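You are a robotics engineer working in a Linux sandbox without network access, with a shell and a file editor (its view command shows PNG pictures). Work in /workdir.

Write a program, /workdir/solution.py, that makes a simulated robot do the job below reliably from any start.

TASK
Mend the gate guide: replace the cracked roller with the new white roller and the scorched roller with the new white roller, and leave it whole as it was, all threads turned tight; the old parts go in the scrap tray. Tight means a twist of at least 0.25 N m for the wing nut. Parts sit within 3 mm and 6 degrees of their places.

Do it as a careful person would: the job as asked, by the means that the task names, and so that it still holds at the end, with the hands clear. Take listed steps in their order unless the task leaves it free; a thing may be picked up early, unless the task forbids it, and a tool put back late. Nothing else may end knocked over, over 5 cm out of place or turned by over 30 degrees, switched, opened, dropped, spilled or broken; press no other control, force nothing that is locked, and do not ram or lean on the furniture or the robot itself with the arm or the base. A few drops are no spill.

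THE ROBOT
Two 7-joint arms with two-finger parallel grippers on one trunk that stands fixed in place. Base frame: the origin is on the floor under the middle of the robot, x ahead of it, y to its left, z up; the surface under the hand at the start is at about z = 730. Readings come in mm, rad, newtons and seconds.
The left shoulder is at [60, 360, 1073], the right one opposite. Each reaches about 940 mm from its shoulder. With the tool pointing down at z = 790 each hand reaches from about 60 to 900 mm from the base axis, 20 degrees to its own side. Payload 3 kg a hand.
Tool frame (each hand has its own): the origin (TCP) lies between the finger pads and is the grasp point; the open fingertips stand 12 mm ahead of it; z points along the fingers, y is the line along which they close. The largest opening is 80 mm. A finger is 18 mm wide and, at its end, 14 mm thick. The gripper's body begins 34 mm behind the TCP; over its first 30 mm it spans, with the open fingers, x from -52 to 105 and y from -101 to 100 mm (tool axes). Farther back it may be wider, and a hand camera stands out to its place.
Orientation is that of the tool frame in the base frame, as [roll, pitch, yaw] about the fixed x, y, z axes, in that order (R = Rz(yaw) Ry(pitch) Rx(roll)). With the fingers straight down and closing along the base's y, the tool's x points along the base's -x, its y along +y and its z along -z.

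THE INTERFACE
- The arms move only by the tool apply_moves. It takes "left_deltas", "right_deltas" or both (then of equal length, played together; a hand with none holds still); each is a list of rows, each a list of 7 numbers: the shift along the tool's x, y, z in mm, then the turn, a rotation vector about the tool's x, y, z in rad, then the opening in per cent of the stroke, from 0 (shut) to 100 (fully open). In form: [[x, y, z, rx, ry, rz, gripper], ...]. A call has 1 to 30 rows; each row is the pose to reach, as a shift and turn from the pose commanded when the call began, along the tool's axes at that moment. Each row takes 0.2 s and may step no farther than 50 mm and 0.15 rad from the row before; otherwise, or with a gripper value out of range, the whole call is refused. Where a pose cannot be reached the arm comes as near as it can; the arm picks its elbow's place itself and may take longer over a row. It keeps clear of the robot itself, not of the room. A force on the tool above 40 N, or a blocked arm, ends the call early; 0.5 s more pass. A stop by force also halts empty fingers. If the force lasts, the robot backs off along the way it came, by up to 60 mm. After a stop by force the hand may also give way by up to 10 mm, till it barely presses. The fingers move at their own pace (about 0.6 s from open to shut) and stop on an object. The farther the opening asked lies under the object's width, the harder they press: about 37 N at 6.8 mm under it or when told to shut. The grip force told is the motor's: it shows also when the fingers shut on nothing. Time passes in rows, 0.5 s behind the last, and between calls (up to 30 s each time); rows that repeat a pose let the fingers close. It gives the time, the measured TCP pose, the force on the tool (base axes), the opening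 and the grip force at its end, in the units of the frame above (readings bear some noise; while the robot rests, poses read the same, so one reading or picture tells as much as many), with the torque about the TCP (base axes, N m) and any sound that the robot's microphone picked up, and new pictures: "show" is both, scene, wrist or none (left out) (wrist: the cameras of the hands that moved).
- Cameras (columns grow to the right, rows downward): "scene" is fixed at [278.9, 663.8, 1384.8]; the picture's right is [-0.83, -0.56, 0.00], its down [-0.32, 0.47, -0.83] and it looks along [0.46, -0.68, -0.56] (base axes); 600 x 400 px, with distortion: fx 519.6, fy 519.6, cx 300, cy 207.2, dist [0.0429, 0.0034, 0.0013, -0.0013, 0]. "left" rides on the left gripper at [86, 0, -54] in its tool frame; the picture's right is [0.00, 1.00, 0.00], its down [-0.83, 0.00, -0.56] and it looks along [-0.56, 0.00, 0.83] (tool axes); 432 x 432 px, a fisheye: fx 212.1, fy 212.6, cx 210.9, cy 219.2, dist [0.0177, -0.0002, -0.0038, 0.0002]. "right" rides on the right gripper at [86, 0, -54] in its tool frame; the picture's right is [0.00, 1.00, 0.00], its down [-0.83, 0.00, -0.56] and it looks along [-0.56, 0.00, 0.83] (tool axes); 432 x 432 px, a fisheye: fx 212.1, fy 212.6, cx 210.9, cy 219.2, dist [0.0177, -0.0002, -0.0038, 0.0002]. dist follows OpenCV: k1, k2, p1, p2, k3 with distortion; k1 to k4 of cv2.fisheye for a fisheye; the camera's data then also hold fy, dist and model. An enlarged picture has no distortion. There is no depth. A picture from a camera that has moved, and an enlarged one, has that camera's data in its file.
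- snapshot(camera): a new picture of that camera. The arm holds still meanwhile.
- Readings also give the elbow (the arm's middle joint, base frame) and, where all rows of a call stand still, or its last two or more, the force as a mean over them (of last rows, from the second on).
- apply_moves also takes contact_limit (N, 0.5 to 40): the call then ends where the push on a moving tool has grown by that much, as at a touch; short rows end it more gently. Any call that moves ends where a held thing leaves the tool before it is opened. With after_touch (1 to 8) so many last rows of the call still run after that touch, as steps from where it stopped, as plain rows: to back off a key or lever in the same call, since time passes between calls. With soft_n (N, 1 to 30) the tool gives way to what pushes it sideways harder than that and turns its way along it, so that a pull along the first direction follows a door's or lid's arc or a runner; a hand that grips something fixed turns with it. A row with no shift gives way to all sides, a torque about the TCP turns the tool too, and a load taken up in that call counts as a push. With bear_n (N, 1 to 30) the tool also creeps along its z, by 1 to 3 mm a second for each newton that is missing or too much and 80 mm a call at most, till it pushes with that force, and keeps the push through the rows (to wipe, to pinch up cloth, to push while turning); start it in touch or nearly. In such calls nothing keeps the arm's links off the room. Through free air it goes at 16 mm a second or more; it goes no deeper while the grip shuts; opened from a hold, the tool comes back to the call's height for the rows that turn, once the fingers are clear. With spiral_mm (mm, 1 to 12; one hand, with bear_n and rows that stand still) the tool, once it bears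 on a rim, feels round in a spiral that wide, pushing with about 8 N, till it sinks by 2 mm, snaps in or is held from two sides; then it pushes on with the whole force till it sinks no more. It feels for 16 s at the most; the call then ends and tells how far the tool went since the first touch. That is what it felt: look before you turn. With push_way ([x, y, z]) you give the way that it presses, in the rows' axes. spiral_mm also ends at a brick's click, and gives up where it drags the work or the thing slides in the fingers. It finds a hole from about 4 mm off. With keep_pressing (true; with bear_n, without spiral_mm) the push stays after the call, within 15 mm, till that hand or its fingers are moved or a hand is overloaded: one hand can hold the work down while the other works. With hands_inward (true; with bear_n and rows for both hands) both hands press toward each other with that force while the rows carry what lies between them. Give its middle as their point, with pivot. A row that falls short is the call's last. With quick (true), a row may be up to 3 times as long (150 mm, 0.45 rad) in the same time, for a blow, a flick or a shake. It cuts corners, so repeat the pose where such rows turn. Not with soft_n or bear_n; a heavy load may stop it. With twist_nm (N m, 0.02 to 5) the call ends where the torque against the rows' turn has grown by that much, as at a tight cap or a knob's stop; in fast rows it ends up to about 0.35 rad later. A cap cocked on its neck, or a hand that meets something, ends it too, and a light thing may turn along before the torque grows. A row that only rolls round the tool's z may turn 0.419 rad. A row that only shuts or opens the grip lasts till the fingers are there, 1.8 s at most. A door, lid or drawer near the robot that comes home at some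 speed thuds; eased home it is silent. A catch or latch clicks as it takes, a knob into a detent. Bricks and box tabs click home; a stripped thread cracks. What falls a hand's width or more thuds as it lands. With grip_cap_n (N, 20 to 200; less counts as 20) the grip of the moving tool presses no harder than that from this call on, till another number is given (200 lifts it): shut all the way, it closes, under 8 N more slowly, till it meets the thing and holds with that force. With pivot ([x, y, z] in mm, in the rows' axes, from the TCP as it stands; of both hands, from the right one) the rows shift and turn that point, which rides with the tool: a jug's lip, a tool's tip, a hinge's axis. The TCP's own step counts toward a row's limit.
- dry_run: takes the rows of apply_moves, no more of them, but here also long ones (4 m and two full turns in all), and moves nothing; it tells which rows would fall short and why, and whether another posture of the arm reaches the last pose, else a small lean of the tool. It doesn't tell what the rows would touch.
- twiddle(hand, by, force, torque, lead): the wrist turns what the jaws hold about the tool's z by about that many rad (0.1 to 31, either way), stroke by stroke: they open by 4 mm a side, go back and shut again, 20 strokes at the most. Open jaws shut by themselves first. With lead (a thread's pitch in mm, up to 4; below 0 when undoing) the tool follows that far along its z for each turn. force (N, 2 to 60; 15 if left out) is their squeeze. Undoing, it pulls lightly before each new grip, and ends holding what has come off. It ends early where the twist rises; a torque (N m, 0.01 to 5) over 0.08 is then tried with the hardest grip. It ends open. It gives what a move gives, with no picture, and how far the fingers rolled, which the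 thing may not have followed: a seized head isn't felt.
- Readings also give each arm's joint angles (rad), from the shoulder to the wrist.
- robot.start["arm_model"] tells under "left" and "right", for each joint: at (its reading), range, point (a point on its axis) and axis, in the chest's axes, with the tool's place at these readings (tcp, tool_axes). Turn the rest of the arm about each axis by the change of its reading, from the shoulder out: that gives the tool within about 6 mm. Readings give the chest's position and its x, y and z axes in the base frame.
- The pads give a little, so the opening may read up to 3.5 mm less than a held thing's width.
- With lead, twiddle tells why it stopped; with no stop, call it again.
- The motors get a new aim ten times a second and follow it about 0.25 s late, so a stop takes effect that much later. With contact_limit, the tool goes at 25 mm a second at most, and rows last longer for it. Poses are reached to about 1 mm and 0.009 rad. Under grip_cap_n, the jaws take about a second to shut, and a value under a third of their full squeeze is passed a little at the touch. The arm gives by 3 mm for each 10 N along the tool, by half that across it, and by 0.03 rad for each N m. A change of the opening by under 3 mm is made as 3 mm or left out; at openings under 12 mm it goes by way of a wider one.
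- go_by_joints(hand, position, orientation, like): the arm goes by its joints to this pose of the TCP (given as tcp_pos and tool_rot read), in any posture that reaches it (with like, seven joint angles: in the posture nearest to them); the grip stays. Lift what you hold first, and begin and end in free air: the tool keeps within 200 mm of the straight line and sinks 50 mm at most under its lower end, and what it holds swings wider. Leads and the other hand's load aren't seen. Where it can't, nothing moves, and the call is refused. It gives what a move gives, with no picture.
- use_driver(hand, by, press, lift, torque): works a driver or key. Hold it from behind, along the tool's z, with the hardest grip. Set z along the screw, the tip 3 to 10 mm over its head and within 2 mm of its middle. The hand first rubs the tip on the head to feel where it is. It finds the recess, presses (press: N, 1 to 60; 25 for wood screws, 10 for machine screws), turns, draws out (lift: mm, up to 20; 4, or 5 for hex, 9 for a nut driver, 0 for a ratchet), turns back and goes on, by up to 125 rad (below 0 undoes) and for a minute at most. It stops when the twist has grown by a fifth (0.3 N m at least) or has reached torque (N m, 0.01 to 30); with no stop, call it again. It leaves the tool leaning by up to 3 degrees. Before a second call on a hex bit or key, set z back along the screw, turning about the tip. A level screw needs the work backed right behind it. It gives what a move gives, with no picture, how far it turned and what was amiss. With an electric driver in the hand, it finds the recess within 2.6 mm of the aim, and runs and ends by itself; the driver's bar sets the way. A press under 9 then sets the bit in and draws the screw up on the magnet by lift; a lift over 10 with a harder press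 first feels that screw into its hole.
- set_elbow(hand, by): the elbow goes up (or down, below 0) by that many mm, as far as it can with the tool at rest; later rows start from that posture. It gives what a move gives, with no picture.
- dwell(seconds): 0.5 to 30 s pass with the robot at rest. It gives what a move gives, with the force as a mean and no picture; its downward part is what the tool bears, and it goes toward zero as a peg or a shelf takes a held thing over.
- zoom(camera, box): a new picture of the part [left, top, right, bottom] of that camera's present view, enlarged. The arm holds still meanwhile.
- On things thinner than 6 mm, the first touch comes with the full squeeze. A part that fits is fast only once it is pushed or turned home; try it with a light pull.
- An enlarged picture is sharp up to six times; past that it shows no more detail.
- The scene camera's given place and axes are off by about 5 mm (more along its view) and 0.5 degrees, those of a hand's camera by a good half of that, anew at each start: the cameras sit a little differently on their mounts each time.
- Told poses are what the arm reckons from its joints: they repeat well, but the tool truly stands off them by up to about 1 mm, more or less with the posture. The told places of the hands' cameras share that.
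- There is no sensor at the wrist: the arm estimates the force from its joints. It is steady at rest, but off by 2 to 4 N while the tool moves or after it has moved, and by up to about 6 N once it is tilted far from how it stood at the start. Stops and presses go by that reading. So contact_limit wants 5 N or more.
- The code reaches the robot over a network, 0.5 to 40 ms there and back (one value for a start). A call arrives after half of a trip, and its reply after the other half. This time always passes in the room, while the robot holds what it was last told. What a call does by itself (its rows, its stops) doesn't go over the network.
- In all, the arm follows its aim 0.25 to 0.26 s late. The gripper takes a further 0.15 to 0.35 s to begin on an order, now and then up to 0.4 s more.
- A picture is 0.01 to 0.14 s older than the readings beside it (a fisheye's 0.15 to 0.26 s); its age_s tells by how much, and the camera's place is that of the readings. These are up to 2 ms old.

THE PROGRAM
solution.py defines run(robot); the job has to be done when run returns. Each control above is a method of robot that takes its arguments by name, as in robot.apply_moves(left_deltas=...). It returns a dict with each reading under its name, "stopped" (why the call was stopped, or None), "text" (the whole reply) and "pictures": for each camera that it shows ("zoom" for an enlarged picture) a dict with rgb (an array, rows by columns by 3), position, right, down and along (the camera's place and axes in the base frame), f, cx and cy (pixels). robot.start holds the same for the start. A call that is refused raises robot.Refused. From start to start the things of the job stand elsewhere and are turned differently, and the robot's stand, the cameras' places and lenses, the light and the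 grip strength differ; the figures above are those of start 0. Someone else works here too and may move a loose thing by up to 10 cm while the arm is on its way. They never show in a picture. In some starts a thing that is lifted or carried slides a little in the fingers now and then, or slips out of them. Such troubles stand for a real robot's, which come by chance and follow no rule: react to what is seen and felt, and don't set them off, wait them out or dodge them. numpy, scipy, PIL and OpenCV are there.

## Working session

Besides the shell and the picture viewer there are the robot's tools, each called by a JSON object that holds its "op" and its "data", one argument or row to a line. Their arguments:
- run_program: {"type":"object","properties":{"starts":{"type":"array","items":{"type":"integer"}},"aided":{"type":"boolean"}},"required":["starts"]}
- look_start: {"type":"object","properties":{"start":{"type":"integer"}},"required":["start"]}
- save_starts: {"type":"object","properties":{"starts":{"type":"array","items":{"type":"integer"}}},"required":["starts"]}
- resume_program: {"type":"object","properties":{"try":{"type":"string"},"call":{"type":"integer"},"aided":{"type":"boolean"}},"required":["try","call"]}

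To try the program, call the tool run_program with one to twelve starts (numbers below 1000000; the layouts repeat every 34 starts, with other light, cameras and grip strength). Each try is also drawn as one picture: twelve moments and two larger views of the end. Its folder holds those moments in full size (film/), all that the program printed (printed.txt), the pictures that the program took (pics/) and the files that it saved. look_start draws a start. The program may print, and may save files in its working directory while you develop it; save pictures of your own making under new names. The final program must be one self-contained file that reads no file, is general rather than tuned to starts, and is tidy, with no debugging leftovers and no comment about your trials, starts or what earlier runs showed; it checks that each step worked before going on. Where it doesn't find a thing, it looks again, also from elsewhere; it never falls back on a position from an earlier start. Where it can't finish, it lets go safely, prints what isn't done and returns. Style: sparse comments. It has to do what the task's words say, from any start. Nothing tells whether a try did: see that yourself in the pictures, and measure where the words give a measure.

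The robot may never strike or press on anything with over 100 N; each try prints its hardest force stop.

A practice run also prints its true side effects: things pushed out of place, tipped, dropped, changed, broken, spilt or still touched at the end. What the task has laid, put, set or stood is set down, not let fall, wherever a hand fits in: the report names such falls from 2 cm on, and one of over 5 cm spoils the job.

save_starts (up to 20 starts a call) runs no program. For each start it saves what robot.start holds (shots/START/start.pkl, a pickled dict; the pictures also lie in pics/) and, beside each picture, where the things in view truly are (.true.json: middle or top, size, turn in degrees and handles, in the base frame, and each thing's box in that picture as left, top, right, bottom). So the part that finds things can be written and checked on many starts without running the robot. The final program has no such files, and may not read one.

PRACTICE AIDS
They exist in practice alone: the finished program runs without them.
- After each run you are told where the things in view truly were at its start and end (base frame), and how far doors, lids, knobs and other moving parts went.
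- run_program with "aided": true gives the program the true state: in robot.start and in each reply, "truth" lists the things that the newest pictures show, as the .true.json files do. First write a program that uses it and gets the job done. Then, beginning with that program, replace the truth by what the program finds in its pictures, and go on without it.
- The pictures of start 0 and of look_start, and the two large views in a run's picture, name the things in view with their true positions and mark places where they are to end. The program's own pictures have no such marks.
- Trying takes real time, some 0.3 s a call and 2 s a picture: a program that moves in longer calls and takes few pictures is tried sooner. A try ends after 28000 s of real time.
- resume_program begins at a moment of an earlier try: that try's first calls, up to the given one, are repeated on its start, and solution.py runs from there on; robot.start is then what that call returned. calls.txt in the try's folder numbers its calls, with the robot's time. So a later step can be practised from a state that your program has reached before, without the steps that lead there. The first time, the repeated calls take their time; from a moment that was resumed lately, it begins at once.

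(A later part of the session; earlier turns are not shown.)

```bash
cd /workdir && cat src/c_vision.py src/d_hand.py
```

```text
# ---------------------------------------------------------------- pictures

MOUNT = Pose([86.1, 0, -54.1], np.array([[0, 1, 0], [-0.82645, 0, -0.56301], [-0.56301, 0, 0.82645]]).T)


def sample(image, uv):
    flat = uv.reshape(-1, uv.shape[-2], 2).astype(np.float32)
    return cv2.remap(image, flat, None, cv2.INTER_LINEAR).reshape(*uv.shape[:-1], -1)


def project(lens, points):
    """Pixels of points that are given in the camera's frame."""
    xy, z = points[..., :2], points[..., 2:]
    if lens.get("model") == "fisheye":
        r = np.maximum(norm(xy)[..., None], 1e-9)
        angle = np.arctan2(r, z)
        flat = xy / r * angle * np.polyval([*lens["dist"][::-1], 1], np.minimum(angle, 1.5) ** 2)
    else:
        flat = xy / np.maximum(z, 1e-3)
    return flat * [lens["f"], lens.get("fy", lens["f"])] + [lens["cx"], lens["cy"]]


class View:
    """A picture of a hand's camera, with its colour gradients and the directions of its edges."""

    def __init__(self, hand, picture, opening):
        self.hand, self.lens, self.opening = hand, picture, opening
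        axes = np.array([picture["right"], picture["down"], picture["along"]]).T
        self.tool = Pose(picture["position"], Rotation.from_matrix(axes).as_matrix()) @ MOUNT.inv()
        self.rgb = np.asarray(picture["rgb"], np.float32)
        smooth = cv2.GaussianBlur(self.rgb, (0, 0), 1.0)
        level = cv2.GaussianBlur(self.rgb, (0, 0), 4.0) + 15
        mix = np.float32([[0.33, 0.33, 0.33], [1.2, 0, -1.2], [-0.6, 1.2, -0.6]]).T
        self.gx, self.gy = (cv2.Sobel(smooth, -1, a, 1 - a, scale=0.125) / level @ mix for a in (1, 0))
        xx, yy, xy = (self.gx ** 2).sum(2), (self.gy ** 2).sum(2), (self.gx * self.gy).sum(2)
        self.noise = max(0.008, 2.5 * float(np.sqrt(np.percentile((xx + yy)[level[..., 0] > 25], 40))))
        self.field = np.dstack([xx - yy, 2 * xy, xx + yy]) / (xx + yy + self.noise ** 2)[..., None]
        self.clear = np.zeros(self.rgb.shape[:2], np.float32)
        self.clear[3:-3, 3:-3] = 1
        self.blurred = {}

    @property
    def camera(self):
        return self.tool @ self.hand.mount

    def pixels(self, points):
        return project(self.lens, self.camera.inv() @ points)

    def mask_hand(self):
        y = self.opening / 2
        pieces = [[(x, s * (y + b), z) for x in (-10, 10) for b, z in outline] for s in (-1, 1)
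                  for outline in (((-1, 9), (15.5, 9), (-1, -8), (15.5, -8)), ((7, -7), (16, -7), (29, -24), (12, -40), (29, -40)))]
        pieces += [[(x, b, z) for x, z in ((-22, -33), (24, -33), (40, -100)) for b in (a, a + 26)] for a in range(-104, 104, 26)]
        for corners in pieces:
            uv = np.clip(self.pixels(self.tool @ np.array(corners)), -5000, 5000).astype(np.int32)
            cv2.fillConvexPoly(self.clear, cv2.convexHull(uv), 0)
        if self.lens.get("model") == "fisheye":
            v, u = np.indices(self.clear.shape)
            self.clear[np.hypot(u - self.lens["cx"], v - self.lens["cy"]) > 1.08 * self.lens["f"]] = 0

    def colours(self, points):
        """Logarithm of the colour at each point; NaN where it isn't in view."""
        uv = np.clip(self.pixels(points), -9999, 9999)
        return np.where(sample(self.clear, uv) > 0.9, np.log(sample(self.rgb, uv) + 8), np.nan)

    def directions(self, blur):
        blur = round(2 * np.log2(max(blur, 0.7)))
        if blur not in self.blurred:
            f = cv2.GaussianBlur(self.field * self.clear[..., None], (0, 0), 2 ** (blur / 2))
            self.blurred[blur] = np.dstack([f[..., :2] / (0.75 * f[..., 2:] + 0.25), self.clear])
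        return self.blurred[blur]

    def trace(self, points, tangents):
        """Pixels and unit normals of edge points that are given in the camera's frame."""
        uv = project(self.lens, points)
        along = project(self.lens, points + 0.2 * tangents) - uv
        along /= norm(along)[..., None] + 1e-9
        return np.clip(uv, -9999, 9999), along[..., ::-1] * [1, -1]

    def agreement(self, points, tangents, blur=0.7):
        """How well the picture's edges run along these (base frame): about 0 for clutter, up to 1."""
        back = self.camera.inv()
        uv, n = self.trace(back @ points, tangents @ back.R.T)
        f = sample(self.directions(blur), uv)
        match = (n[..., 0] ** 2 - n[..., 1] ** 2) * f[..., 0] + 2 * n[..., 0] * n[..., 1] * f[..., 1]
        return (match * f[..., 2]).sum(-1) / np.maximum(f[..., 2].sum(-1), 0.5 * uv.shape[-2])

    def outline(self, shape, pose, cover=None, most=None):
        eye = self.camera.p
        points, tangents = shape.outline(pose.inv() @ eye, most)
        seen = ~cover.hides(pose @ points, eye) if cover else slice(None)
        return points[seen], tangents[seen]

    def score(self, shape, pose, cover=None, blur=0.7):
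        points, tangents = self.outline(shape, pose, cover)
        return float(self.agreement(pose @ points, tangents @ pose.R.T, blur)) if len(points) > 8 else 0.0

    def nearest_edges(self, uv, normals, reach):
        """For each point the offset of the likeliest edge along its normal, and a weight for it."""
        steps = np.arange(-np.ceil(reach) - 1, np.ceil(reach) + 1.1, 0.5)
        lines = uv[:, None] + steps[:, None] * normals[:, None]
        gx, gy = sample(self.gx, lines), sample(self.gy, lines)
        nx, ny = normals[:, :1, None], normals[:, 1:, None]
        strength = norm(gx * nx + gy * ny)
        clean = np.maximum(strength - 1.5 * norm(gy * nx - gx * ny), 0) * sample(self.clear, lines)[..., 0]
        left, mid, right = strength[:, :-2], strength[:, 1:-1], strength[:, 2:]
        worth = (clean / (clean + 2 * self.noise))[:, 1:-1] * ((mid >= left) & (mid > right) & (mid > 0.7 * self.noise))
        best = np.arange(len(uv)), (worth * np.exp(-(steps[1:-1] / reach) ** 2)).argmax(1)
        between = 0.25 * (right[best] - left[best]) / np.maximum(2 * mid[best] - left[best] - right[best], 1e-9)
        return steps[1:-1][best[1]] + np.clip(between, -0.25, 0.25), worth[best]


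def fit_edges(terms, spread, reaches=(2.5, 1.5, 1.0, 0.6, 0.6)):
    """Parameters x, expected within `spread` of zero, that lay the shapes' edges on the pictures' edges.

    A term is (view, shape, place, cover); place(x) is the shape's pose in the camera's frame.
    """
    spread = np.array(spread, float)
    x = np.zeros(len(spread))
    for reach in reaches:
        rows, gaps, weights, widths = [], [], [], []
        for view, shape, place, cover in terms:
            pose = place(x)
            points, tangents = view.outline(shape, view.camera @ pose, cover)
            if not len(points):
                continue
            uv, normals = view.trace(pose @ points, tangents @ pose.R.T)
            width = max(2.0, reach * view.lens["f"] / np.median(norm(pose @ points)))
            gap, weight = view.nearest_edges(uv, normals, width)
            moved = [project(view.lens, place(x + step) @ points) - uv for step in np.diag(spread * 1e-3)]
            rows.append((np.array(moved) * normals).sum(-1).T * 1e3)
            gaps.append(gap), weights.append(weight), widths.append(np.full(len(gap), 0.4 * width))
        if not rows:
            break
        J, gap, weight, width = np.vstack(rows), np.hstack(gaps), np.hstack(weights), np.hstack(widths)
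        step = np.zeros(len(x))
        for _ in range(5):
            w = 0.5 * weight / (1 + ((gap - J @ step) / width) ** 2) ** 2
            step = np.linalg.solve(J.T * w @ J + np.eye(len(x)), J.T @ (w * gap) - x / spread)
        x = x + step * spread
    return x


def nudged(pose, x):
    """The pose shifted by x[:3] and turned about its own origin by x[3:], in the parent's axes."""
    return Pose(pose.p + x[:3], rot(*x[3:]) @ pose.R)


def refine(views, shape, pose, spread, cover=None, reaches=(2.5, 1.5, 1.0, 0.6, 0.6)):
    terms = [(v, shape, lambda x, back=v.camera.inv(): back @ nudged(pose, x), cover) for v in views]
    pose = nudged(pose, fit_edges(terms, np.maximum(spread, 1e-6), reaches))
    return np.mean([v.score(shape, pose, cover) for v in views]), pose


def grid(centre, reach, step):
    a, b = (np.arange(-(r // step), r // step + 1) * step for r in np.broadcast_to(reach, 2))
    return np.stack(np.meshgrid(a, b, [0.0]), -1).reshape(-1, 3) + centre


def search(views, shape, postures, spots, step, cover=None, keep=4):
    """The likeliest poses of a shape, out of each posture shifted to each spot."""
    tiles, tile_of = np.unique(np.round((spots - spots.mean(0)) / max(50, 20 * step)), axis=0, return_inverse=True)
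    found = []
    for tile in range(len(tiles)):
        here = spots[tile_of.ravel() == tile]
        centre = here.mean(0)
        for posture in postures:
            scores = []
            for view in views:
                points, tangents = view.outline(shape, posture.shifted(centre), cover, 110)
                if len(points) > 8:
                    blur = 0.45 * step * view.lens["f"] / norm(centre + posture.p - view.camera.p)
                    scores.append(view.agreement(posture @ points + here[:, None], tangents @ posture.R.T, blur))
            if scores:
                total = np.max(scores, 0) + np.mean(scores, 0)
                found.append((total.max(), posture.shifted(here[total.argmax()])))
    return [pose for _, pose in sorted(found, key=lambda f: -f[0])[:keep]]


def best_fit(views, shape, poses, spread, step, cover=None):
    reaches = (1.5 * step, step, 0.6 * step, 0.3 * step, 0.3 * step)
    return max((refine(views, shape, pose, spread, cover, reaches) for pose in poses), key=lambda f: f[0], default=(0, None))


# ---------------------------------------------------------------- the hands

DOWN = np.diag([-1.0, 1.0, -1.0])
WRIST_BACK, WRIST_ASIDE, EASY_STRETCH, FULL_STRETCH = 207.0, 88.0, 698.0, 709.0
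STROKE = 80.0


class Trouble(Exception):
    pass


def tool_axes(heading, pitch=0.0):
    """Fingers down with the camera behind them as seen along `heading`; `pitch` swings the fingertips forward."""
    return rot(z=heading) @ rot(y=-pitch) @ DOWN


class Hand:
    def __init__(self, robot, name):
        self.robot, self.name, self.mount = robot, name, MOUNT
        start = robot.start
        self.shoulder = np.add(start["chest position"], start["arm_model"][name]["point"][0])
        self.side = np.sign(self.shoulder[1])
        self.lens = start["pictures"][name]
        self.home = Pose([430, 470 * self.side, 1040], DOWN)
        self.read(start)
        self.aim, self.opening, self.settled = self.pose, self.width, True
        self.load, self.load_pose, self.bracket = None, None, None

    def read(self, reply):
        position, angles, self.width, moment = (reply[f"{self.name}_{k}"] for k in ("tcp_pos", "tool_rot", "gripper_width", "moment"))
        self.pose, self.twist = Pose(position, Rotation.from_euler("xyz", angles).as_matrix()), moment[2]

    def bearing(self, p):
        return np.arctan2(p[1] - self.shoulder[1], p[0] - self.shoulder[0])

    def stretch(self, tool):
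        """The least distance from shoulder to wrist that this pose needs."""
        reach = tool.p - WRIST_BACK * tool.R[:, 2] - self.shoulder
        along = reach @ tool.R[:, 2]
        return np.hypot(along, np.sqrt(max(reach @ reach - along ** 2, 0)) - WRIST_ASIDE)

    def lean_into_reach(self, tool, pivot, limit=FULL_STRETCH):
        """The pose leant about the pivot toward the shoulder no more than the arm needs, and that angle."""
        bearing = self.bearing(pivot)
        for angle in np.arange(0, 0.4, 0.01):
            R = rot(angle * np.sin(bearing), -angle * np.cos(bearing))
            leant = Pose(pivot + R @ (tool.p - pivot), R @ tool.R)
            if self.stretch(leant) <= limit:
                break
        return leant, angle

    def attitude(self, tool):
        """Lean (two numbers) and heading, the latter counted on from the middle of the last joint's range."""
        axis = np.cross(-UP, tool.R[:, 2])
        lean = axis / max(norm(axis), 1e-9) * np.arctan2(norm(axis), -tool.R[2, 2])
        middle = self.bearing(tool.p) - self.side * PI / 4
        return np.array([*lean[:2], middle + wrap(Pose(R=rot(*lean).T @ tool.R @ DOWN).yaw - middle)])

    def line(self, start, goal, step=42.0):
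        """Waypoints that start and end gently."""
        a, b = self.attitude(start), self.attitude(goal)
        rows = max(norm(goal.p - start.p) / step, norm(b - a) / 0.135)
        if rows < 1e-3:
            return []
        pace = np.array([0.4] + [1] * int(np.ceil(max(rows - 1.2, 0))) + [0.6, 0.2] if step > 10 else [1] * int(np.ceil(rows)))
        way = []
        for t in np.cumsum(pace) / pace.sum():
            x, y, heading = a + (b - a) * t
            way.append((Pose(start.p + (goal.p - start.p) * t, rot(x, y) @ tool_axes(heading)), self.opening))
        return way

    def rows(self, way):
        back, rows, last = self.aim.inv(), [], np.zeros(3)
        for pose, opening in way:
            step = back @ pose
            turn = rotvec(step.R)
            last = min(turn, turn * (1 - 2 * PI / max(norm(turn), 1e-9)), key=lambda v: norm(v - last))
            rows.append([float(v) for v in (*step.p, *last, np.clip(100 * opening / STROKE, 0, 100))])
        return {self.name + "_deltas": rows}

    def play(self, way, **options):
        """Runs (pose, opening) waypoints; False if the robot stopped on the way."""
        for k in range(0, len(way), 30):
            part = way[k:k + 30]
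            reply = self.robot.apply_moves(**self.rows(part), **options)
            self.read(reply)
            (self.aim, self.opening), self.settled = part[-1], False
            error = self.aim.inv() @ self.pose
            if norm(rotvec(error.R)) > 0.04 or reply["stopped"] and "line" not in reply["stopped"]:
                self.aim = self.pose
            elif norm(error.p) > 4 or reply["stopped"]:
                self.aim = Pose(self.pose.p, self.aim.R)
            if reply["stopped"]:
                return False
        return True

    def move(self, *goals, step=42.0, settle=False, **options):
        way = [w for a, b in zip((self.aim, *goals), goals) for w in self.line(a, b, step)]
        done = self.play(way + way[-1:] * (3 if settle else 0), **options)
        self.settled = self.settled or bool(settle and done and way)
        return done

    def lower(self, goal, pause_at):
        """Straight down till a touch, with the arm's sideways lag taken out on the way. Gives the height left."""
        if self.move(goal.raised(pause_at), step=5, contact_limit=8):
            lag = np.clip(goal.p - self.pose.p, -2, 2) * [1, 1, 0]
            way = self.line(self.aim.shifted(lag), goal.shifted(lag), 2.6 if pause_at < 25 else 4)
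            self.play(way + way[-1:], contact_limit=7)
        return self.pose.p[2] - goal.p[2]

    def grip(self, opening):
        self.play([(self.aim, opening)] * 2)

    def look(self, target=None, radius=0.0):
        """The whole fisheye picture, or an enlarged one of a ball round the target."""
        if not self.settled:
            self.play([(self.aim, self.opening)])
            self.settled = True
        if target is None:
            picture = self.robot.snapshot(camera=self.name)["pictures"][self.name]
        else:
            local = (self.pose @ self.mount).inv() @ target
            half = np.clip(self.lens["f"] * np.arctan(1.1 * radius / norm(local)), 36, 135)
            centre = np.clip(project(self.lens, local), half, np.array(self.lens["rgb"].shape[1::-1]) - half - 1)
            window = [int(v) for v in (*(centre - half), *(centre + half))]
            picture = self.robot.zoom(camera=self.name, box=window)["pictures"]["zoom"]
        return View(self, picture, self.width)

    def find_own_fingers(self):
        """First estimate of how the camera sits on its mount."""
        view = self.look(self.pose.p, 62)
        shape = fingers(view.opening)
        shifts = np.vstack([grid([0, 0, z], 11, 1.5) for z in np.arange(-12, 12.1, 1.5)])
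        _, seen = best_fit([view], shape, search([view], shape, [view.tool], shifts, 1.5), [3, 3, 3, 0, 0, 0], 1.2)
        self.mount = seen.inv() @ view.camera
        return view
```

```bash
cd /workdir && cat src/e_job.py
```

```text
# ---------------------------------------------------------------- the job

SEEN = 0.5
FORK, FORK_CLEAR, FORK_LAG = 25.0, 60.0, 0.77
TIGHT = 0.55


def turns(count, span=2 * PI):
    return np.arange(count) * span / count


def is_white(tint):
    return (tint.min(-1) > 0.25) & (tint[..., 2] - tint[..., 1] > -0.06) & (tint[..., 2] - tint[..., 0] < 0.7)


class Job:
    def __init__(self, robot):
        self.robot = robot
        self.hands = [Hand(robot, "left"), Hand(robot, "right")]
        self.things = []
        self.board = self.bracket = self.tray = self.bar = None
        self.nuts, self.old, self.new = [], [], []

    # ---- finding things

    def nearest_hand(self, p):
        return min(self.hands, key=lambda hand: norm(p - hand.shoulder))

    def on_board(self, points, margin=0.0):
        return (np.abs((self.board.inv() @ points)[..., :2]) < BOARD_HALF - margin).all(-1)

    def tints(self, view, points):
        """Colours relative to the board's, which takes out the camera's cast and exposure."""
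        board = view.colours(self.board @ grid([0, 0, 0], BOARD_HALF - 10, 8))
        board = board[np.isfinite(board[:, 0])]
        return view.colours(points) - (np.median(board, 0) if len(board) else np.nan)

    def overview(self, x, y, z):
        views = []
        for hand in self.hands:
            self.travel(hand, Pose([x, y * hand.side, z], tool_axes(0, 0.3)), alone=False)
            views.append(hand.look())
            views[-1].mask_hand()
        return views

    def find_coloured(self, views, kind, probes, test, count=1):
        """Poses of things of a kind on the board, sought where the probe points show their colour."""
        spots = self.board @ grid([0, 0, 0], BOARD_HALF - 15, 5)
        share = np.max([test(self.tints(view, spots[:, None] + probes)).mean(1) for view in views], 0)
        postures = [Pose().turned(self.board.yaw - a) for a in (turns(36, PI) if kind.period else [0])]
        free = np.all([share > 0.3] + [thing.gap_to(spots) > 20 for thing in self.things], 0)
        found = []
        while len(found) < count and free.any():
            poses = search(views, kind.shape, postures, spots[free], 5)
            fits = [best_fit([view], kind.shape, poses, [6, 6, 0, 0, 0, 0.1 * kind.period], 4) for view in views]
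            score, pose = max(fits, key=lambda f: f[0])
            if score < 0.3:
                break
            found.append(pose)
            free &= norm(spots - pose.p) > 50
        return found

    def survey(self):
        for station in ((590, 190, 1060), (520, 300, 1120), (660, 170, 1020)):
            views = self.overview(*station)
            postures = [Pose().turned(a) for a in np.arange(-0.35, 0.36, 0.025)]
            poses = search(views, BOARD, postures, grid([730, 0, BOARD_TOP], (200, 330), 10), 10)
            self.board = best_fit(views, BOARD, poses, [10, 10, 0, 0, 0, 0.03], 8)[1]
            self.things = []
            for kind, name, z, test in ((Bracket, "bracket", BASE_TOP, lambda t: t[..., 2] - t[..., 0] > 0.7),
                                        (Tray, "scrap tray", TRAY_FLOOR, lambda t: t[..., 0] - t[..., 1] > 0.35)):
                self.things += [kind(name, pose) for pose in self.find_coloured(views, kind, grid([0, 0, z], 36, 12), test)]
            self.things += [Roller("white roller", pose)
                            for pose in self.find_coloured(views, Roller, grid([0, 0, 35], 10, 10), is_white, 2)]
            if len(self.things) == 4:
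                break
        else:
            raise Trouble("found only: " + ", ".join(thing.name for thing in self.things))
        self.bracket, self.tray, *self.new = self.things
        self.bar = Bar("bridge bar", None, Pose([0, 0, BAR_SEAT]))
        self.nuts = [Nut("wing nut", None, Pose([x, 0, NUT_SEAT])) for x in POST_X]
        self.old = [Roller("old roller", None, Pose([x, 0, ROLLER_SEAT])) for x in POST_X]
        for part in (self.bar, *self.nuts, *self.old):
            part.pose = self.bracket.pose @ part.seat
            self.things.append(part)
        for hand in sorted(self.hands, key=lambda hand: norm(self.bracket.pose.p - hand.shoulder)):
            self.calibrate(hand)

    def viewpoint(self, hand, target, height, heading=0.0):
        """A pose over the target, or as near to that as the arm gets, with the camera turned to it."""
        bearing = hand.bearing(target)
        for back in range(10, 700, 10):
            p = at_height(target - back * np.array([np.cos(bearing), np.sin(bearing), 0]), BOARD_TOP + height)
            tool = Pose(p, tool_axes(bearing, min(0.7, np.arctan2(back - 10, height))) @ rot(z=-heading))
            if hand.stretch(tool) < EASY_STRETCH - 15:
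                break
        return tool

    def calibrate(self, hand):
        """Fits the camera's seat on the hand and the bracket's pose together, from the fingers and three views."""
        views = []
        for heading in (-1.2 * hand.side, 0, 1.2 * hand.side):
            self.travel(hand, self.viewpoint(hand, self.bracket.middle, 175, heading))
            views.append(hand.look(self.bracket.middle, 115))
        own = hand.find_own_fingers()
        shape = self.mounted_shape(self.bar) + BRACKET + BAR.moved(self.bar.seat)
        for view in views:
            view.mask_hand()
        postures = [self.bracket.pose.turned(a) for a in np.arange(-0.12, 0.13, 0.03)]
        score, pose = best_fit(views, shape, search(views, shape, postures, grid([0, 0, 0], 18, 3), 3, keep=2), [3, 3, 1, 0, 0, 0.03], 2.5)
        if score < SEEN:
            raise Trouble("the guide does not look as it should")
        mount = hand.mount
        terms = [(v, shape, lambda x, v=v: (v.tool @ nudged(mount, x[:6])).inv() @ nudged(pose, x[6:]), None) for v in views]
        terms.append((own, fingers(own.opening), lambda x: nudged(mount, x[:6]).inv(), None))
        x = fit_edges(terms, [1, 1, 1, 0.005, 0.005, 0.005, 2, 2, 1, 1e-6, 1e-6, 0.02], (1.5, 1.0, 0.6, 0.6))
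        hand.mount = nudged(mount, x[:6])
        self.set_bracket(nudged(pose, x[6:]))
        hand.floor = self.bracket.pose.p[2]

    def mounted_shape(self, but=None):
        """The parts on the bracket, in its frame, as things that hide edges."""
        back = self.bracket.pose.inv()
        return sum((t.shape.blank().moved(back @ t.pose) for t in self.things[2:] if t.mounted and t is not but), Shape())

    def set_bracket(self, pose):
        change = pose @ self.bracket.pose.inv()
        for thing in [self.bracket] + [part for part in self.things[2:] if part.mounted]:
            thing.pose = change @ thing.pose

    def cover(self, view, but):
        """All that may hide the thing from this view."""
        hand = view.hand
        shape = fingers(view.opening).blank().moved(view.tool)
        for thing in self.things:
            if thing is not but and thing is not self.tray:
                shape += thing.shape.blank().moved(view.tool @ hand.load_pose if thing is hand.load else thing.pose)
        return shape

    def sight_bracket(self, hand):
        view = hand.look(self.bracket.pose @ [0, 0, 35], 110)
        cover, pose = self.cover(view, self.bracket), self.bracket.pose
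        score, found = best_fit([view], BRACKET, [Pose(at_height(pose.p, hand.floor), pose.R)], [1.5, 1.5, 0, 0, 0, 0.02], 2, cover)
        if score < SEEN:
            poses = search([view], BRACKET, [pose.turned(a) for a in np.arange(-0.3, 0.31, 0.03)], grid([0, 0, 0], 30, 3), 3, cover)
            score, found = best_fit([view], BRACKET, poses, [3, 3, 0, 0, 0, 0.03], 2.5, cover)
        if score >= SEEN:
            self.set_bracket(found)

    def sight(self, hand, part):
        """Looks closely where the part should be. True if it is there; its pose is then brought up to date."""
        view = hand.look(part.middle, part.radius + 14)
        cover = self.cover(view, part)
        yaws = {Nut: turns(18, PI) - PI / 2, Bar: np.arange(-0.12, 0.13, 0.03), Roller: [0]}[type(part)]
        if part.mounted:
            start = Pose(self.bracket.pose @ part.seat.p, rot(z=part.pose.yaw))
            spots = np.vstack([grid([0, 0, z], 1.5, 1.5) for z in np.arange(0, 16, 1.5)])
            spread = [0.5, 0.5, 2, 0.02, 0.02, 0.05 * part.period]
        else:
            start, spots = part.pose, grid([0, 0, 0], 16, 2)
            spread = [2, 2, 0.1, 0, 0, 0.05 * part.period]
        poses = search([view], part.shape, [start.turned(a) for a in yaws], spots, 2, cover, 3)
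        score, pose = best_fit([view], part.shape, poses, spread, 1.5, cover)
        if score >= SEEN:
            part.pose = pose
        return score >= SEEN

    def sight_load(self, hand):
        """Measures how the part sits in the fingers. False if it is gone."""
        part, held = hand.load, hand.load_pose
        view = hand.look(hand.pose @ (held @ (part.height / 2 * UP)), part.radius + 8)
        cover = fingers(view.opening).blank().moved(view.tool)
        spins = np.arange(-0.6, 0.7, 0.15) if isinstance(part, Nut) else [0]
        postures = [view.tool @ Pose(R=rot(y=a)) @ held @ Pose(R=rot(z=b)) for a in np.arange(-0.48, 0.5, 0.08) for b in spins]
        slides = grid([0, 0, 0], 16, 2)[:, [0, 2, 1]] @ view.tool.R.T
        fits = []
        for pose in [view.tool @ held] + search([view], part.shape, postures, slides, 2, cover, 3):
            local = view.tool.inv() @ pose
            x = fit_edges([(view, part.shape, lambda x: hand.mount.inv() @ nudged(Pose(), x) @ local, cover)],
                          [1.5, 1, 1.5, 0.02, 0.05, 0.1 if isinstance(part, Nut) else 0.01], (2.5, 1.5, 1.0, 0.5, 0.4))
            local = nudged(Pose(), x) @ local
            fits.append((view.score(part.shape, view.tool @ local, cover) + (0 if fits else 0.03), local))
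        score, local = max(fits, key=lambda f: f[0])
        if score >= SEEN - 0.1:
            hand.load_pose = local
        return score >= SEEN - 0.1

    def ground(self, hand, spots):
        """The spots brought to the height of what lies under them."""
        z = np.where(self.on_board(spots), 0, -BOARD_THICK)
        z = np.where(self.tray.gap_to(spots) == 0, TRAY_FLOOR, np.where(self.bracket.gap_to(spots) == 0, BASE_TOP, z))
        return np.column_stack([spots[:, :2], hand.floor + z])

    def hunt(self, part):
        """Seeks a part that is not where it was, first near there and then all over the board."""
        last, part.mounted = part.middle, False
        part.pose = Pose(at_height(last, 0), part.pose.R)
        stations = [(last, 0), (last, 1.2), (last, -1.2)]
        stations += sorted(((self.board @ [x, y, 0], 0) for x in (-170, 100) for y in (-330, -110, 110, 330)), key=lambda s: norm(s[0] - last))
        for centre, heading in stations:
            hand = self.nearest_hand(centre)
            self.travel(hand, self.viewpoint(hand, centre, 210, heading))
            view = hand.look(at_height(centre, BOARD_TOP), 150)
            view.mask_hand()
            spots = self.ground(hand, grid(centre, 150, 3))
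            spots = spots[np.all([t.gap_to(spots) > 8 for t in self.things[2:] if t is not part], 0)]
            postures = [Pose().turned(a) for a in {Nut: turns(12, PI), Bar: turns(60, PI), Roller: [0]}[type(part)]]
            score, pose = best_fit([view], part.shape, search([view], part.shape, postures, spots, 3, keep=6),
                                   [3, 3, 0, 0, 0, 0.05 * part.period], 2.5)
            if score > 0.4:
                lost, part.pose = part.pose, pose.turned(-PI * round(wrap(pose.yaw - part.pose.yaw) / PI))
                hand = self.nearest_hand(part.middle)
                self.travel(hand, self.viewpoint(hand, part.middle, 140))
                if self.sight(hand, part):
                    return
                part.pose = lost
        raise Trouble(f"the {part.name} is nowhere to be seen")

    # ---- planning

    def obstacles(self, but=None):
        """Points on all things, and on the card that leans behind the board."""
        card = np.array([(BOARD_HALF[0] + 22 + 0.7 * z, y, z) for y in range(-430, 431, 20) for z in range(0, 261, 20)], float)
        return np.vstack([self.board @ card] + [t.pose @ t.shape.edges[::2, :3] for t in self.things if t is not but])

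    @staticmethod
    def clearance(tool, boxes, points):
        local = tool.inv() @ points
        local = local[(np.abs(local[:, :2]) < 135).all(1) & (local[:, 2] < boxes[:, 1, 2].max() + 30)]
        return np.maximum(boxes[:, None, 0] - local, local - boxes[:, None, 1]).max(-1).min(initial=30)

    def effort(self, hand, tool, opening, obstacles):
        """How awkward a pose is for this hand; infinite if it can't be had."""
        stretch = hand.stretch(tool)
        heading = hand.attitude(tool)[2] - hand.bearing(tool.p)
        if stretch > FULL_STRETCH or abs(heading + hand.side * PI / 4) > 2.6:
            return np.inf
        room = self.clearance(tool, hand_boxes(opening), obstacles)
        lowest = (tool @ np.array([(x, y * w, z) for y in (-1, 1) for x, w, z in ((108, 20, -42), (24, 101, -34), (-24, 101, -34))]))[:, 2].min()
        if room < 2.5 or lowest < BOARD_TOP + 6:
            return np.inf
        return 0.3 * abs(heading) + max(0, stretch - 675) / 25 + max(0, 14 - room) / 5

    def grasps(self, hand, part, pose, any_yaw=False):
        """For each way of holding the part at this pose: the least effort, and the tool's pose for it."""
        point, obstacles, best = pose @ (part.grip_height * UP), self.obstacles(part), {}
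        round_part = any_yaw or not part.period
        for k, heading in enumerate(hand.bearing(point) + turns(24) if round_part else pose.yaw + turns(2)):
            for pitch in (0, 0.07, 0.14, 0.21, 0.28, 0.35, 0.45, 0.55, 0.62, -0.2, -0.4, -0.6, -0.8):
                tool, lean = Pose(point, tool_axes(heading, pitch)), 0
                if not round_part:
                    tool, lean = hand.lean_into_reach(tool, point)
                cost = self.effort(hand, tool, part.width + 22, obstacles) + 2.5 * abs(pitch) + 25 * lean
                key = pitch, k if isinstance(part, Bar) else 0
                if cost < best.get(key, (np.inf,))[0]:
                    best[key] = cost, tool
        return best

    def parking(self, part, near):
        """Free places on the board, the best first."""
        spots = self.board @ grid([0, 0, 0], BOARD_HALF - 40, 20)
        ranked = []
        for turn in (0, PI / 4, -PI / 4, PI / 2) if isinstance(part, Bar) else (0,):
            R = rot(z=part.pose.yaw + turn)
            marks = spots[:, None] + np.outer([-1, 0, 1], R[:, 0]) * (part.half[0] - 25)
            room = np.min([t.gap_to(marks).min(1) for t in self.things if t is not part], 0) - 25
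            reach = np.min([norm((spots - hand.shoulder)[:, :2]) for hand in self.hands], 0)
            cost = norm((spots - near)[:, :2]) + 5 * np.maximum(0, 60 - room) + 3 * np.maximum(0, reach - 720) + 40 * abs(turn)
            ranked += [(cost[k], Pose(spots[k], R)) for k in np.flatnonzero((room > 20) & self.on_board(marks, 40).all(1))]
        places = []
        for _, pose in sorted(ranked, key=lambda r: r[0]):
            if len(places) < 6 and all(norm(pose.p - other.p) > 45 for other in places):
                places.append(pose)
        return places

    def tray_places(self, part):
        places = [self.tray.pose @ Pose([x, y, TRAY_FLOOR]) for y in (0, -18, 18) for x in (-41, 41)]
        return [place for place in places if all(t.gap_to(place.p) > 30 for t in self.things[2:] if t is not part)]

    def plan(self, part, places, hands=None):
        """The easiest hand and grasp that take the part to one of the places: (hand, tool, place), or None."""
        options = []
        for hand in hands or self.hands:
            picks = self.grasps(hand, part, part.pose)
            for rank, place in enumerate(places if picks else []):
                puts = self.grasps(hand, part, place, isinstance(part, Nut))
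                options += [(picks[k][0] + puts[k][0] + 0.25 * rank, hand, picks[k][1], place) for k in picks if k in puts]
        return min(options, key=lambda o: o[0])[1:] if options else None

    # ---- moving things

    def travel(self, hand, goal, alone=True):
        """Up, across and down to the goal, clear of all things, with the other hand out of the way."""
        for other in self.hands:
            if alone and other is not hand and norm(other.aim.p - other.home.p) > 10:
                self.travel(other, other.home, alone=False)
        start, obstacles, part = hand.aim, self.obstacles(hand.load), hand.load
        if norm((goal.p - start.p)[:2]) < 8 and norm(rotvec(start.R.T @ goal.R)) < 0.1:
            return hand.move(goal, settle=True)
        for z in np.arange(min(start.p[2], goal.p[2]), max(start.p[2], goal.p[2], BOARD_TOP + 260) + 10, 10):
            a, b = (Pose(at_height(end.p, max(z, end.p[2])), end.R) for end in (start, goal))
            way = [pose for pose, _ in hand.line(a, b, 10)]
            room = min(self.clearance(pose, hand_boxes(hand.width), obstacles) for pose in way)
            if part:
                bounds = np.array([[(-part.half[0], -part.half[1], 0), (*part.half, part.height)]])
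                room = min(room, *(self.clearance(pose @ hand.load_pose, bounds, obstacles) for pose in way))
            if room > 14:
                break
        a, b = (hand.lean_into_reach(end, end.p, FULL_STRETCH + 4)[0] for end in (a, b))
        return hand.move(a, b, goal, step=32 if part else 42, settle=True)

    def holds(self, hand):
        return abs(hand.width - hand.load.width) < 4

    def let_go(self, hand):
        part = hand.load
        part.pose, hand.load = hand.pose @ hand.load_pose, None
        hand.grip(part.width + 22)
        hand.move(hand.aim.raised(self.headroom(part)), step=20, settle=True)

    def headroom(self, part):
        """How far over its grip the fingertips are well clear of the part, and of the stud in it."""
        return 62.0 if isinstance(part, Roller) and self.bracket.gap_to(part.middle) == 0 else 42.0

    def pick(self, hand, part, tool):
        hand.opening = part.width + 22
        hand.move(tool.raised(self.headroom(part) - 10))
        if hand.lower(tool, 8) > 3:
            hand.move(tool.raised(self.headroom(part)), step=20)
            return False
        hand.grip(0)
        hand.load, hand.load_pose = part, hand.pose.inv() @ part.pose
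        rise = self.bracket.pose.p[2] + STUD_TOP - part.pose.p[2] + 8 if part.mounted else 0
        if not self.holds(hand) or not hand.move(hand.aim.raised(rise), step=4, contact_limit=12):
            self.let_go(hand)
            return False
        part.mounted = False
        hand.move(hand.aim.raised(15 if rise else 40), step=20)
        return True

    def placing(self, hand, place):
        """The tool's pose that puts the load on the place."""
        part, obstacles, options = hand.load, self.obstacles(hand.load), []
        now = (hand.aim @ hand.load_pose).yaw - place.yaw
        for turn in [0] if isinstance(part, Bar) else now + turns(24):
            tool, lean = hand.lean_into_reach(place.turned(turn) @ hand.load_pose.inv(), place.p)
            there = norm((tool.p - hand.aim.p)[:2]) < 25 and turn == now
            options.append((self.effort(hand, tool, part.width + 22, obstacles) + 25 * lean - there, tool))
        cost, tool = min(options, key=lambda o: o[0])
        return tool if np.isfinite(cost) else None

    def put(self, hand, place, seat=None):
        """Carries the load to a place, or onto the bracket's posts if a seat is given, and lets go."""
        part = hand.load
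        entry = STUD_TOP - seat.p[2] if seat else 0
        for attempt in range(6):
            place = self.bracket.pose @ seat if seat else Pose(self.ground(hand, place.p[None])[0], place.R)
            tool = self.placing(hand, place)
            if tool is None or attempt == 4 and seat:
                seat, entry, place = None, 0, self.parking(part, hand.aim.p)[attempt % 4]
                continue
            over = tool.raised(entry + 18 if seat else 36)
            if seat and isinstance(part, Bar) and attempt == 0:
                aside = self.bracket.pose.R[:, 1] * np.sign(self.bracket.pose.R[:, 1] @ (hand.shoulder - tool.p))
                self.travel(hand, over.shifted(45 * aside))
                self.sight_bracket(hand)
            self.travel(hand, over)
            if not self.holds(hand):
                break
            if seat and not isinstance(part, Bar):
                self.sight_bracket(hand)
            self.sight_load(hand)
            better = self.placing(hand, self.bracket.pose @ seat if seat else place)
            if better is None or norm(better.p - tool.p) > 6 or norm(rotvec(better.R.T @ tool.R)) > 0.1:
                continue
            hand.move(better.raised(entry + 14))
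            short = hand.lower(better.raised(0.5), entry + 4)
            if not self.holds(hand):
                break
            if short < 2.5:
                part.mounted = seat is not None
                self.let_go(hand)
                return True
            hand.move(over, step=10)
        self.let_go(hand)
        return False

    def bring(self, part, places, arrived, seat=None):
        """Moves the part until it is seen to have arrived, by way of the board where one hand can't do it."""
        for _ in range(12):
            between = np.array([600, 0, BOARD_TOP])
            plan = self.plan(part, places())
            final = plan is not None
            plan = plan or self.plan(part, self.parking(part, between))
            if plan is None:
                raise Trouble(f"no hand can take the {part.name}")
            hand, tool, place = plan
            hand.opening = STROKE
            self.travel(hand, tool.raised(self.headroom(part)))
            if part.mounted:
                self.sight_bracket(hand)
            if not self.sight(hand, part):
                self.hunt(part)
                continue
            plan = self.plan(part, [place], [hand])
            if plan is None or norm(plan[1].p - tool.p) > 10:
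                continue
            self.travel(hand, plan[1].raised(self.headroom(part)))
            if not self.pick(hand, part, plan[1]):
                continue
            if not (self.put(hand, place, seat if final else None) and self.sight(hand, part)):
                self.hunt(part)
            if arrived():
                return
        raise Trouble(f"the {part.name} could not be moved to its place")

    def lay_aside(self, part):
        self.bring(part, lambda: self.parking(part, part.middle), lambda: not part.mounted)

    def scrap(self, part):
        self.bring(part, lambda: self.tray_places(part), lambda: self.tray.gap_to(part.middle) == 0)

    def rise_of(self, part):
        return (self.bracket.pose.inv() @ part.pose.p)[2] - part.seat.p[2]

    def mount(self, part, above=0.0):
        seat = part.seat.raised(above)
        self.bring(part, lambda: [self.bracket.pose @ seat],
                   lambda: part.mounted and self.rise_of(part) < above + 2.5 and part.pose.tilt < 0.08, seat)

    # ---- the wing nuts: the fingers stand round the hub like a fork and push the wings, half a turn at a time

    def fork(self, hand, nut, rise, heading):
        axis = self.bracket.pose @ nut.seat.raised(rise).p
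        upright = Pose(axis + 18 * UP, tool_axes(hand.bearing(axis) + heading))
        tool, lean = hand.lean_into_reach(upright, upright.p, EASY_STRETCH)
        return tool.raised(max(-2, 35 * lean - 2 - rise))

    def swing(self, hand, by, climb=0.0, step=0.41):
        """Waypoints that roll the tool, counter-clockwise as seen from above."""
        count = int(np.ceil(abs(by) / step))
        return [(Pose(hand.aim.p - t * climb * hand.aim.R[:, 2], hand.aim.R @ rot(z=-t * by)), hand.opening)
                for t in np.arange(1, count + 1) / max(count, 1)]

    def fork_heading(self, hand):
        return hand.attitude(hand.aim)[2] - hand.bearing(hand.aim.p)

    def regrip(self, hand, by):
        hand.opening = FORK_CLEAR
        way = self.swing(hand, by)
        hand.play([(hand.aim, FORK_CLEAR)] + way + [(way[-1][0], FORK)])

    def sight_nut(self, hand, nut):
        hand.opening = FORK_CLEAR
        self.travel(hand, self.fork(hand, nut, 0, wrap(nut.pose.yaw - hand.bearing(nut.pose.p), PI)).raised(46))
        self.sight_bracket(hand)
        return self.sight(hand, nut)

    def engage(self, hand, nut):
        if not self.sight_nut(hand, nut):
            return False
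        tool = self.fork(hand, nut, self.rise_of(nut), wrap(nut.pose.yaw - hand.bearing(nut.pose.p), PI))
        hand.opening = FORK + 12
        hand.move(tool.raised(30))
        if hand.lower(tool, 8) > 3:
            hand.move(tool.raised(40))
            return False
        hand.grip(FORK)
        return True

    def disengage(self, hand):
        hand.grip(FORK + 16)
        hand.move(hand.aim.raised(40), step=20)

    def unscrew(self, nut):
        hand = self.nearest_hand(nut.middle)
        for _ in range(4):
            if not self.engage(hand, nut):
                continue
            left = THREAD_LENGTH - self.rise_of(nut)
            hand.play(self.swing(hand, PI / 2 - self.fork_heading(hand), step=0.15))
            for stroke in range(int(np.ceil(2 * left / THREAD_PITCH)) + 1):
                self.regrip(hand, -PI)
                climb = float(np.clip(left, 0, THREAD_PITCH / 2))
                hand.play(self.swing(hand, PI, climb, 0.41 if stroke else 0.2))
                left -= climb
            self.regrip(hand, -PI)
            hand.play(self.swing(hand, PI / 2 + FORK_LAG))
            self.disengage(hand)
            nut.pose = Pose(nut.pose.p, rot(z=hand.bearing(nut.pose.p)))
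            if self.sight_nut(hand, nut) and self.rise_of(nut) > THREAD_LENGTH - 1.5:
                return
        raise Trouble("a wing nut does not come undone")

    def pull_tight(self, hand, slack):
        """Turns on in small steps, reading the twist at rest. True once it is surely tight."""
        twists = []
        for _ in range(12):
            hand.play(self.swing(hand, -0.03))
            twists.append(hand.twist - slack)
            if len(twists) > 1 and min(twists[-2:]) > TIGHT - 0.1 and np.mean(twists[-2:]) > TIGHT:
                return True
            if len(twists) > 4 and np.mean(twists[-3:]) < 0.2:
                break
        return False

    def run_down(self, hand, nut):
        left, slack = self.rise_of(nut), [hand.twist]
        for _ in range(int(2 * left / THREAD_PITCH) + 6):
            by = min(-PI / 2 - self.fork_heading(hand), -0.01)
            sink = float(np.clip(left, 0, -by * THREAD_PITCH / (2 * PI)))
            if hand.play(self.swing(hand, by, -sink, 0.41 if left > 2.2 else 0.11), twist_nm=0.45):
                left -= sink
                self.regrip(hand, PI)
                slack.append(hand.twist)
            elif self.pull_tight(hand, np.median(slack)):
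                return True
        return False

    def screw_on(self, nut):
        hand = self.nearest_hand(self.bracket.pose @ nut.seat.p)
        self.mount(nut, THREAD_LENGTH)
        for _ in range(5):
            if not self.engage(hand, nut):
                continue
            tight = self.run_down(hand, nut)
            nut.pose = Pose(nut.pose.p, rot(z=hand.attitude(hand.aim)[2] + FORK_LAG))
            hand.play(self.swing(hand, 0.3))
            self.disengage(hand)
            if self.sight_nut(hand, nut) and tight and self.rise_of(nut) < 1.5:
                return
        raise Trouble("a wing nut does not come tight")

    # ---- the whole

    def steps(self):
        yield "find the parts", self.survey
        for nut in self.nuts:
            yield "undo a wing nut", lambda: self.unscrew(nut)
            yield "lay a wing nut aside", lambda: self.lay_aside(nut)
        yield "lay the bar aside", lambda: self.lay_aside(self.bar)
        for old in self.old:
            yield "scrap an old roller", lambda: self.scrap(old)
        for new, old in zip(sorted(self.new, key=lambda t: -t.pose.p[1]), self.old):
            new.seat = old.seat
            yield "fit a white roller", lambda: self.mount(new)
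        yield "fit the bar", lambda: self.mount(self.bar)
        for nut in self.nuts:
            yield "screw a wing nut tight", lambda: self.screw_on(nut)


def run(robot):
    job = Job(robot)
    try:
        for name, step in job.steps():
            step()
        print("done")
    except Trouble as trouble:
        print("not done:", name, trouble)
    for hand in job.hands:
        job.travel(hand, hand.home, alone=False)
```

```bash
cd /workdir && cat dev/hooks.py dev/t_survey.py truth.py mont.py vis.py last.sh
```

```text
# ======== development hooks
import pickle, time, traceback, io
_S = dict(t=0, calls=0, truth=[], views=[], job=None, ev=[])
np.set_printoptions(precision=1, suppress=True, linewidth=250)
def log(*a):
    with open('log.txt', 'a') as f: print(f"{_S['calls']:4d} {_S['t']:6.1f}", *a, file=f)
class Proxy:
    def __init__(s, r): s._r = r; s.start = r.start; s.Refused = r.Refused; _S['truth'] = r.start.get('truth', [])
    def __getattr__(s, n):
        def f(**kw):
            rep = getattr(s._r, n)(**kw); _S['calls'] += 1; _S['t'] = rep.get('time_s', _S['t'])
            if rep.get('pictures'): _S['truth'] = rep.get('truth', [])
            odd = [l for l in rep['text'].split('\n') if not l.startswith(('left_', 'right_', 'chest', 'time_s', 'left joints', 'right joints')) and 'it has an f' not in l and 'every row' not in l]
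            if odd and n != 'snapshot': log('   !', n, ' | '.join(odd)[:230])
            return rep
        return f
def _true(name, mid):
    key = {'old roller': ('cracked roller', 'scorched roller'), 'bracket': ('guide bracket',)}.get(name, (name,))
    c = [t for t in _S['truth'] if t['name'] in key and 'centre' in t]
    return min(c, key=lambda t: norm(np.array(t['centre']) - mid)) if c else None
def _cmp(th, pose=None):
    pose = pose or th.pose; mid = pose @ (th.height / 2 * UP); t = _true(th.name, mid)
    s = f"{th.name} {mid} yaw {np.degrees(pose.yaw):.1f} tilt {np.degrees(pose.tilt):.1f}"
    return s + (f" | ERR {mid - t['centre']} true yaw {t.get('yaw')} tilt {t.get('tilt')}" if t else '')
def _wrap(cls, name, after=None, before=None):
    f = getattr(cls, name)
    def g(*a, **k):
        if before: before(*a, **k)
        r = f(*a, **k)
        if after: after(r, *a, **k)
        return r
    setattr(cls, name, g)
def _P(p): return None if p is None else (p.p, p.R)
def _view(v, hand, *a, **k):
    j = _S['job']; pic = dict(v.lens); pic['rgb'] = cv2.imencode('.png', np.asarray(pic['rgb']))[1]
    _S['views'].append(dict(pic=pic, hand=hand.name, mount=_P(hand.mount), width=hand.width, call=_S['calls'], truth=_S['truth'], who=[f.name for f in traceback.extract_stack() if f.name not in ('g', '_view')][-3:],
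        floor=getattr(hand, 'floor', None), board=_P(j.board), things=[(type(t).__name__, t.name, _P(t.pose), _P(getattr(t, 'seat', None)), getattr(t, 'mounted', False)) for t in j.things],
        load=j.things.index(hand.load) if hand.load else None, load_pose=_P(hand.load_pose), part=_S.get('part')))
_bf = best_fit
def best_fit(*a, **k):
    r = _bf(*a, **k); _S['score'] = r[0]; return r
def _v(): return f"v{len(_S['views']) - 1}"
def _part(j, h, p, *a, **k): _S['part'] = j.things.index(p)
def _load(r, j, h):
    v = _S['view']; sc = v.score(h.load.shape, v.tool @ h.load_pose, fingers(v.opening).blank().moved(v.tool)); d = h.load_pose @ _S['held'].inv()
    log('  load', _v(), r, f"{sc:.2f} w {h.width} slid {d.p} {np.degrees(rotvec(d.R))}", _cmp(h.load, v.tool @ h.load_pose))
_wrap(Hand, 'look', lambda v, *a, **k: (_S.update(view=v), _view(v, *a, **k)))
_wrap(Job, 'sight', lambda r, j, h, p, *a, **k: log('  sight', _v(), h.name, r, f"{_S['score']:.2f}", 'M' if p.mounted else '-', _cmp(p)), _part)
_wrap(Job, 'sight_bracket', lambda r, j, h: log('  brack', _v(), h.name, f"{_S['score']:.2f}", _cmp(j.bracket)))
_wrap(Job, 'sight_load', _load, lambda j, h: _S.update(held=h.load_pose))
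_wrap(Job, 'calibrate', lambda r, j, h: log('  calib', _v(), h.name, f"{_S['score']:.2f}", h.mount.p - MOUNT.p, np.degrees(rotvec(h.mount.R @ MOUNT.R.T)).round(2).tolist(), _cmp(j.bracket)),
      lambda j, h: [log('  found', _cmp(t)) for t in j.things[:4] if len(_S['views']) < 5])
_wrap(Job, 'hunt', lambda r, j, p, *a, **k: log('  HUNTED', _cmp(p)), lambda j, p, *a, **k: (_part(j, None, p), log('  HUNT', p.name)))
_wrap(Job, 'pick', lambda r, j, h, p, t, *a, **k: log('  pick', h.name, p.name, r, 'w', h.width, t.p, np.degrees(h.attitude(t)), f"stretch {h.stretch(t):.0f}"))
_wrap(Job, 'put', lambda r, j, h, *a, **k: log('  put', r))
_wrap(Hand, 'lower', lambda r, h, g, *a, **k: log('  lower', f"short {r:.1f} off {h.pose.p - g.p} aim {h.aim.p - g.p} w {h.width} stretch {h.stretch(g):.0f}"))
_wrap(Job, 'pull_tight', lambda r, j, h, s: log('  tight', r, f"slack {s:.2f}", _S.pop('tw')), lambda *a: _S.update(tw=[]))
_wrap(Hand, 'read', lambda r, h, rep: _S.get('tw', []).append(h.twist))
_steps = Job.steps
def steps(self):
    _S['job'] = self
    for name, step in _steps(self):
        yield name, (lambda name=name, step=step: (log('STEP', name, f"cpu {time.process_time():.0f}"), step()))
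Job.steps = steps
_run = run
def run(robot):
    try: _run(Proxy(robot))
    except Exception: log('CRASH', traceback.format_exc()); print('CRASH')
    finally: log('END', f"cpu {time.process_time():.0f}"); pickle.dump(_S['views'], open('views.pkl', 'wb'))
import glob,time
for f in sorted(glob.glob('/workdir/src/[a-z]_*.py')): exec(compile(open(f).read(),f,'exec'))
from truth import *
np.set_printoptions(precision=0,suppress=True,linewidth=200)
class R: pass
for s in range(34):
    r=R();r.start=start(s);j=Job(r);n=[0]
    def ov(*a):
        n[0]+=1
        if n[0]>1: raise Trouble('again')
        V=[View(h,r.start['pictures'][h.name],80) for h in j.hands]
        for v in V: v.mask_hand()
        return V
    j.overview=ov;j.calibrate=lambda h:None;t0=time.time()
    try: j.survey()
    except Trouble as e: print('TROUBLE',end=' ')
    T=things(s);o=[]
    for th in j.things[:4]:
        c=[t for t in T if th.name in t['name']];t=min(c,key=lambda t:norm(np.array(t.get('centre',t.get('top')))-th.middle))
        o.append(f"{th.name[:3]} {norm(np.array(t.get('centre',t.get('top')))[:2]-th.middle[:2]):.0f}"+(f"/{np.degrees(wrap(th.pose.yaw-np.radians(t['yaw']))):.0f}" if th.period else ''))
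    b=[t for t in T if 'board' in t['name']]
    print(s,*o,f"board {norm(j.board.p[:2]-b[0]['centre'][:2]):.0f}" if b else '',f'{time.time()-t0:.0f}s',end=' ;; ' if s%2==0 else '\n')
import json,pickle
def things(s):
    out=[]
    for c in ('scene','left','right'):
        for t in json.load(open(f'shots/{s}/pics/000_{c}.true.json'))['things']:
            p=t.get('centre',t.get('top'))
            if not any(o['name']==t['name'] and o.get('centre',o.get('top'))==p for o in out): out.append(t)
    return out
def start(s): return pickle.load(open(f'shots/{s}/start.pkl','rb'))
import sys
from PIL import Image
def mont(files,out,cols=3,scale=1.0):
    ims=[Image.open(f).convert('RGB') if isinstance(f,str) else Image.fromarray(f) for f in files]
    ims=[i.resize((int(i.width*scale),int(i.height*scale)),Image.LANCZOS) for i in ims]
    w=max(i.width for i in ims);h=max(i.height for i in ims)
    im=Image.new('RGB',(w*cols,h*((len(ims)+cols-1)//cols)))
    for k,i in enumerate(ims): im.paste(i,((k%cols)*w,(k//cols)*h))
    im.save(out)
if __name__=='__main__':
    mont(sys.argv[3:],'/workdir/view/m.png',int(sys.argv[1]),float(sys.argv[2]))
import pickle,glob,sys
for f in sorted(glob.glob('/workdir/src/[a-c]_*.py')): exec(compile(open(f).read(),f,'exec'))
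from mont import mont
np.set_printoptions(precision=2,suppress=True,linewidth=200)
class FH:
    def __init__(s): s.mount=MOUNT
def draw(v,items,scale=2):
    im=cv2.resize(np.clip(v.rgb*min(2,110/v.rgb.mean()),0,255).astype(np.uint8),None,fx=scale,fy=scale,interpolation=cv2.INTER_CUBIC)
    for k,(sh,pose,*cov) in enumerate(items):
        P,T=v.outline(sh,pose,*cov)
        for u in v.pixels(pose@P):
            if abs(u).max()<2000: cv2.circle(im,tuple(int(q) for q in np.round(((u+.5)*scale-.5)*16)),int(10*max(scale,1.5)),[(0,255,0),(255,0,255),(255,255,0),(0,255,255)][k%4],-1,cv2.LINE_AA,4)
    return im
def plane(v,pose,a,b,res):
    """picture laid on the xy plane of pose"""
    X,Y=np.meshgrid(np.arange(a[0],a[1],res),np.arange(b[1],b[0],-res))
    im=np.clip(sample(v.rgb,v.pixels(pose@np.dstack([X,Y,0*X])))*1.6,0,255).astype(np.uint8).copy()
    for x in range(int(np.ceil(a[0]/5))*5,a[1],5):
        for y in range(int(np.ceil(b[0]/5))*5,b[1],5):
            cv2.circle(im,(round((x-a[0])/res),round((b[1]-y)/res)),3 if x==0 and y==0 else 1,(0,255,0),-1)
    return im
#!/bin/bash
ls -d /workdir/runs/* | tail -1
```

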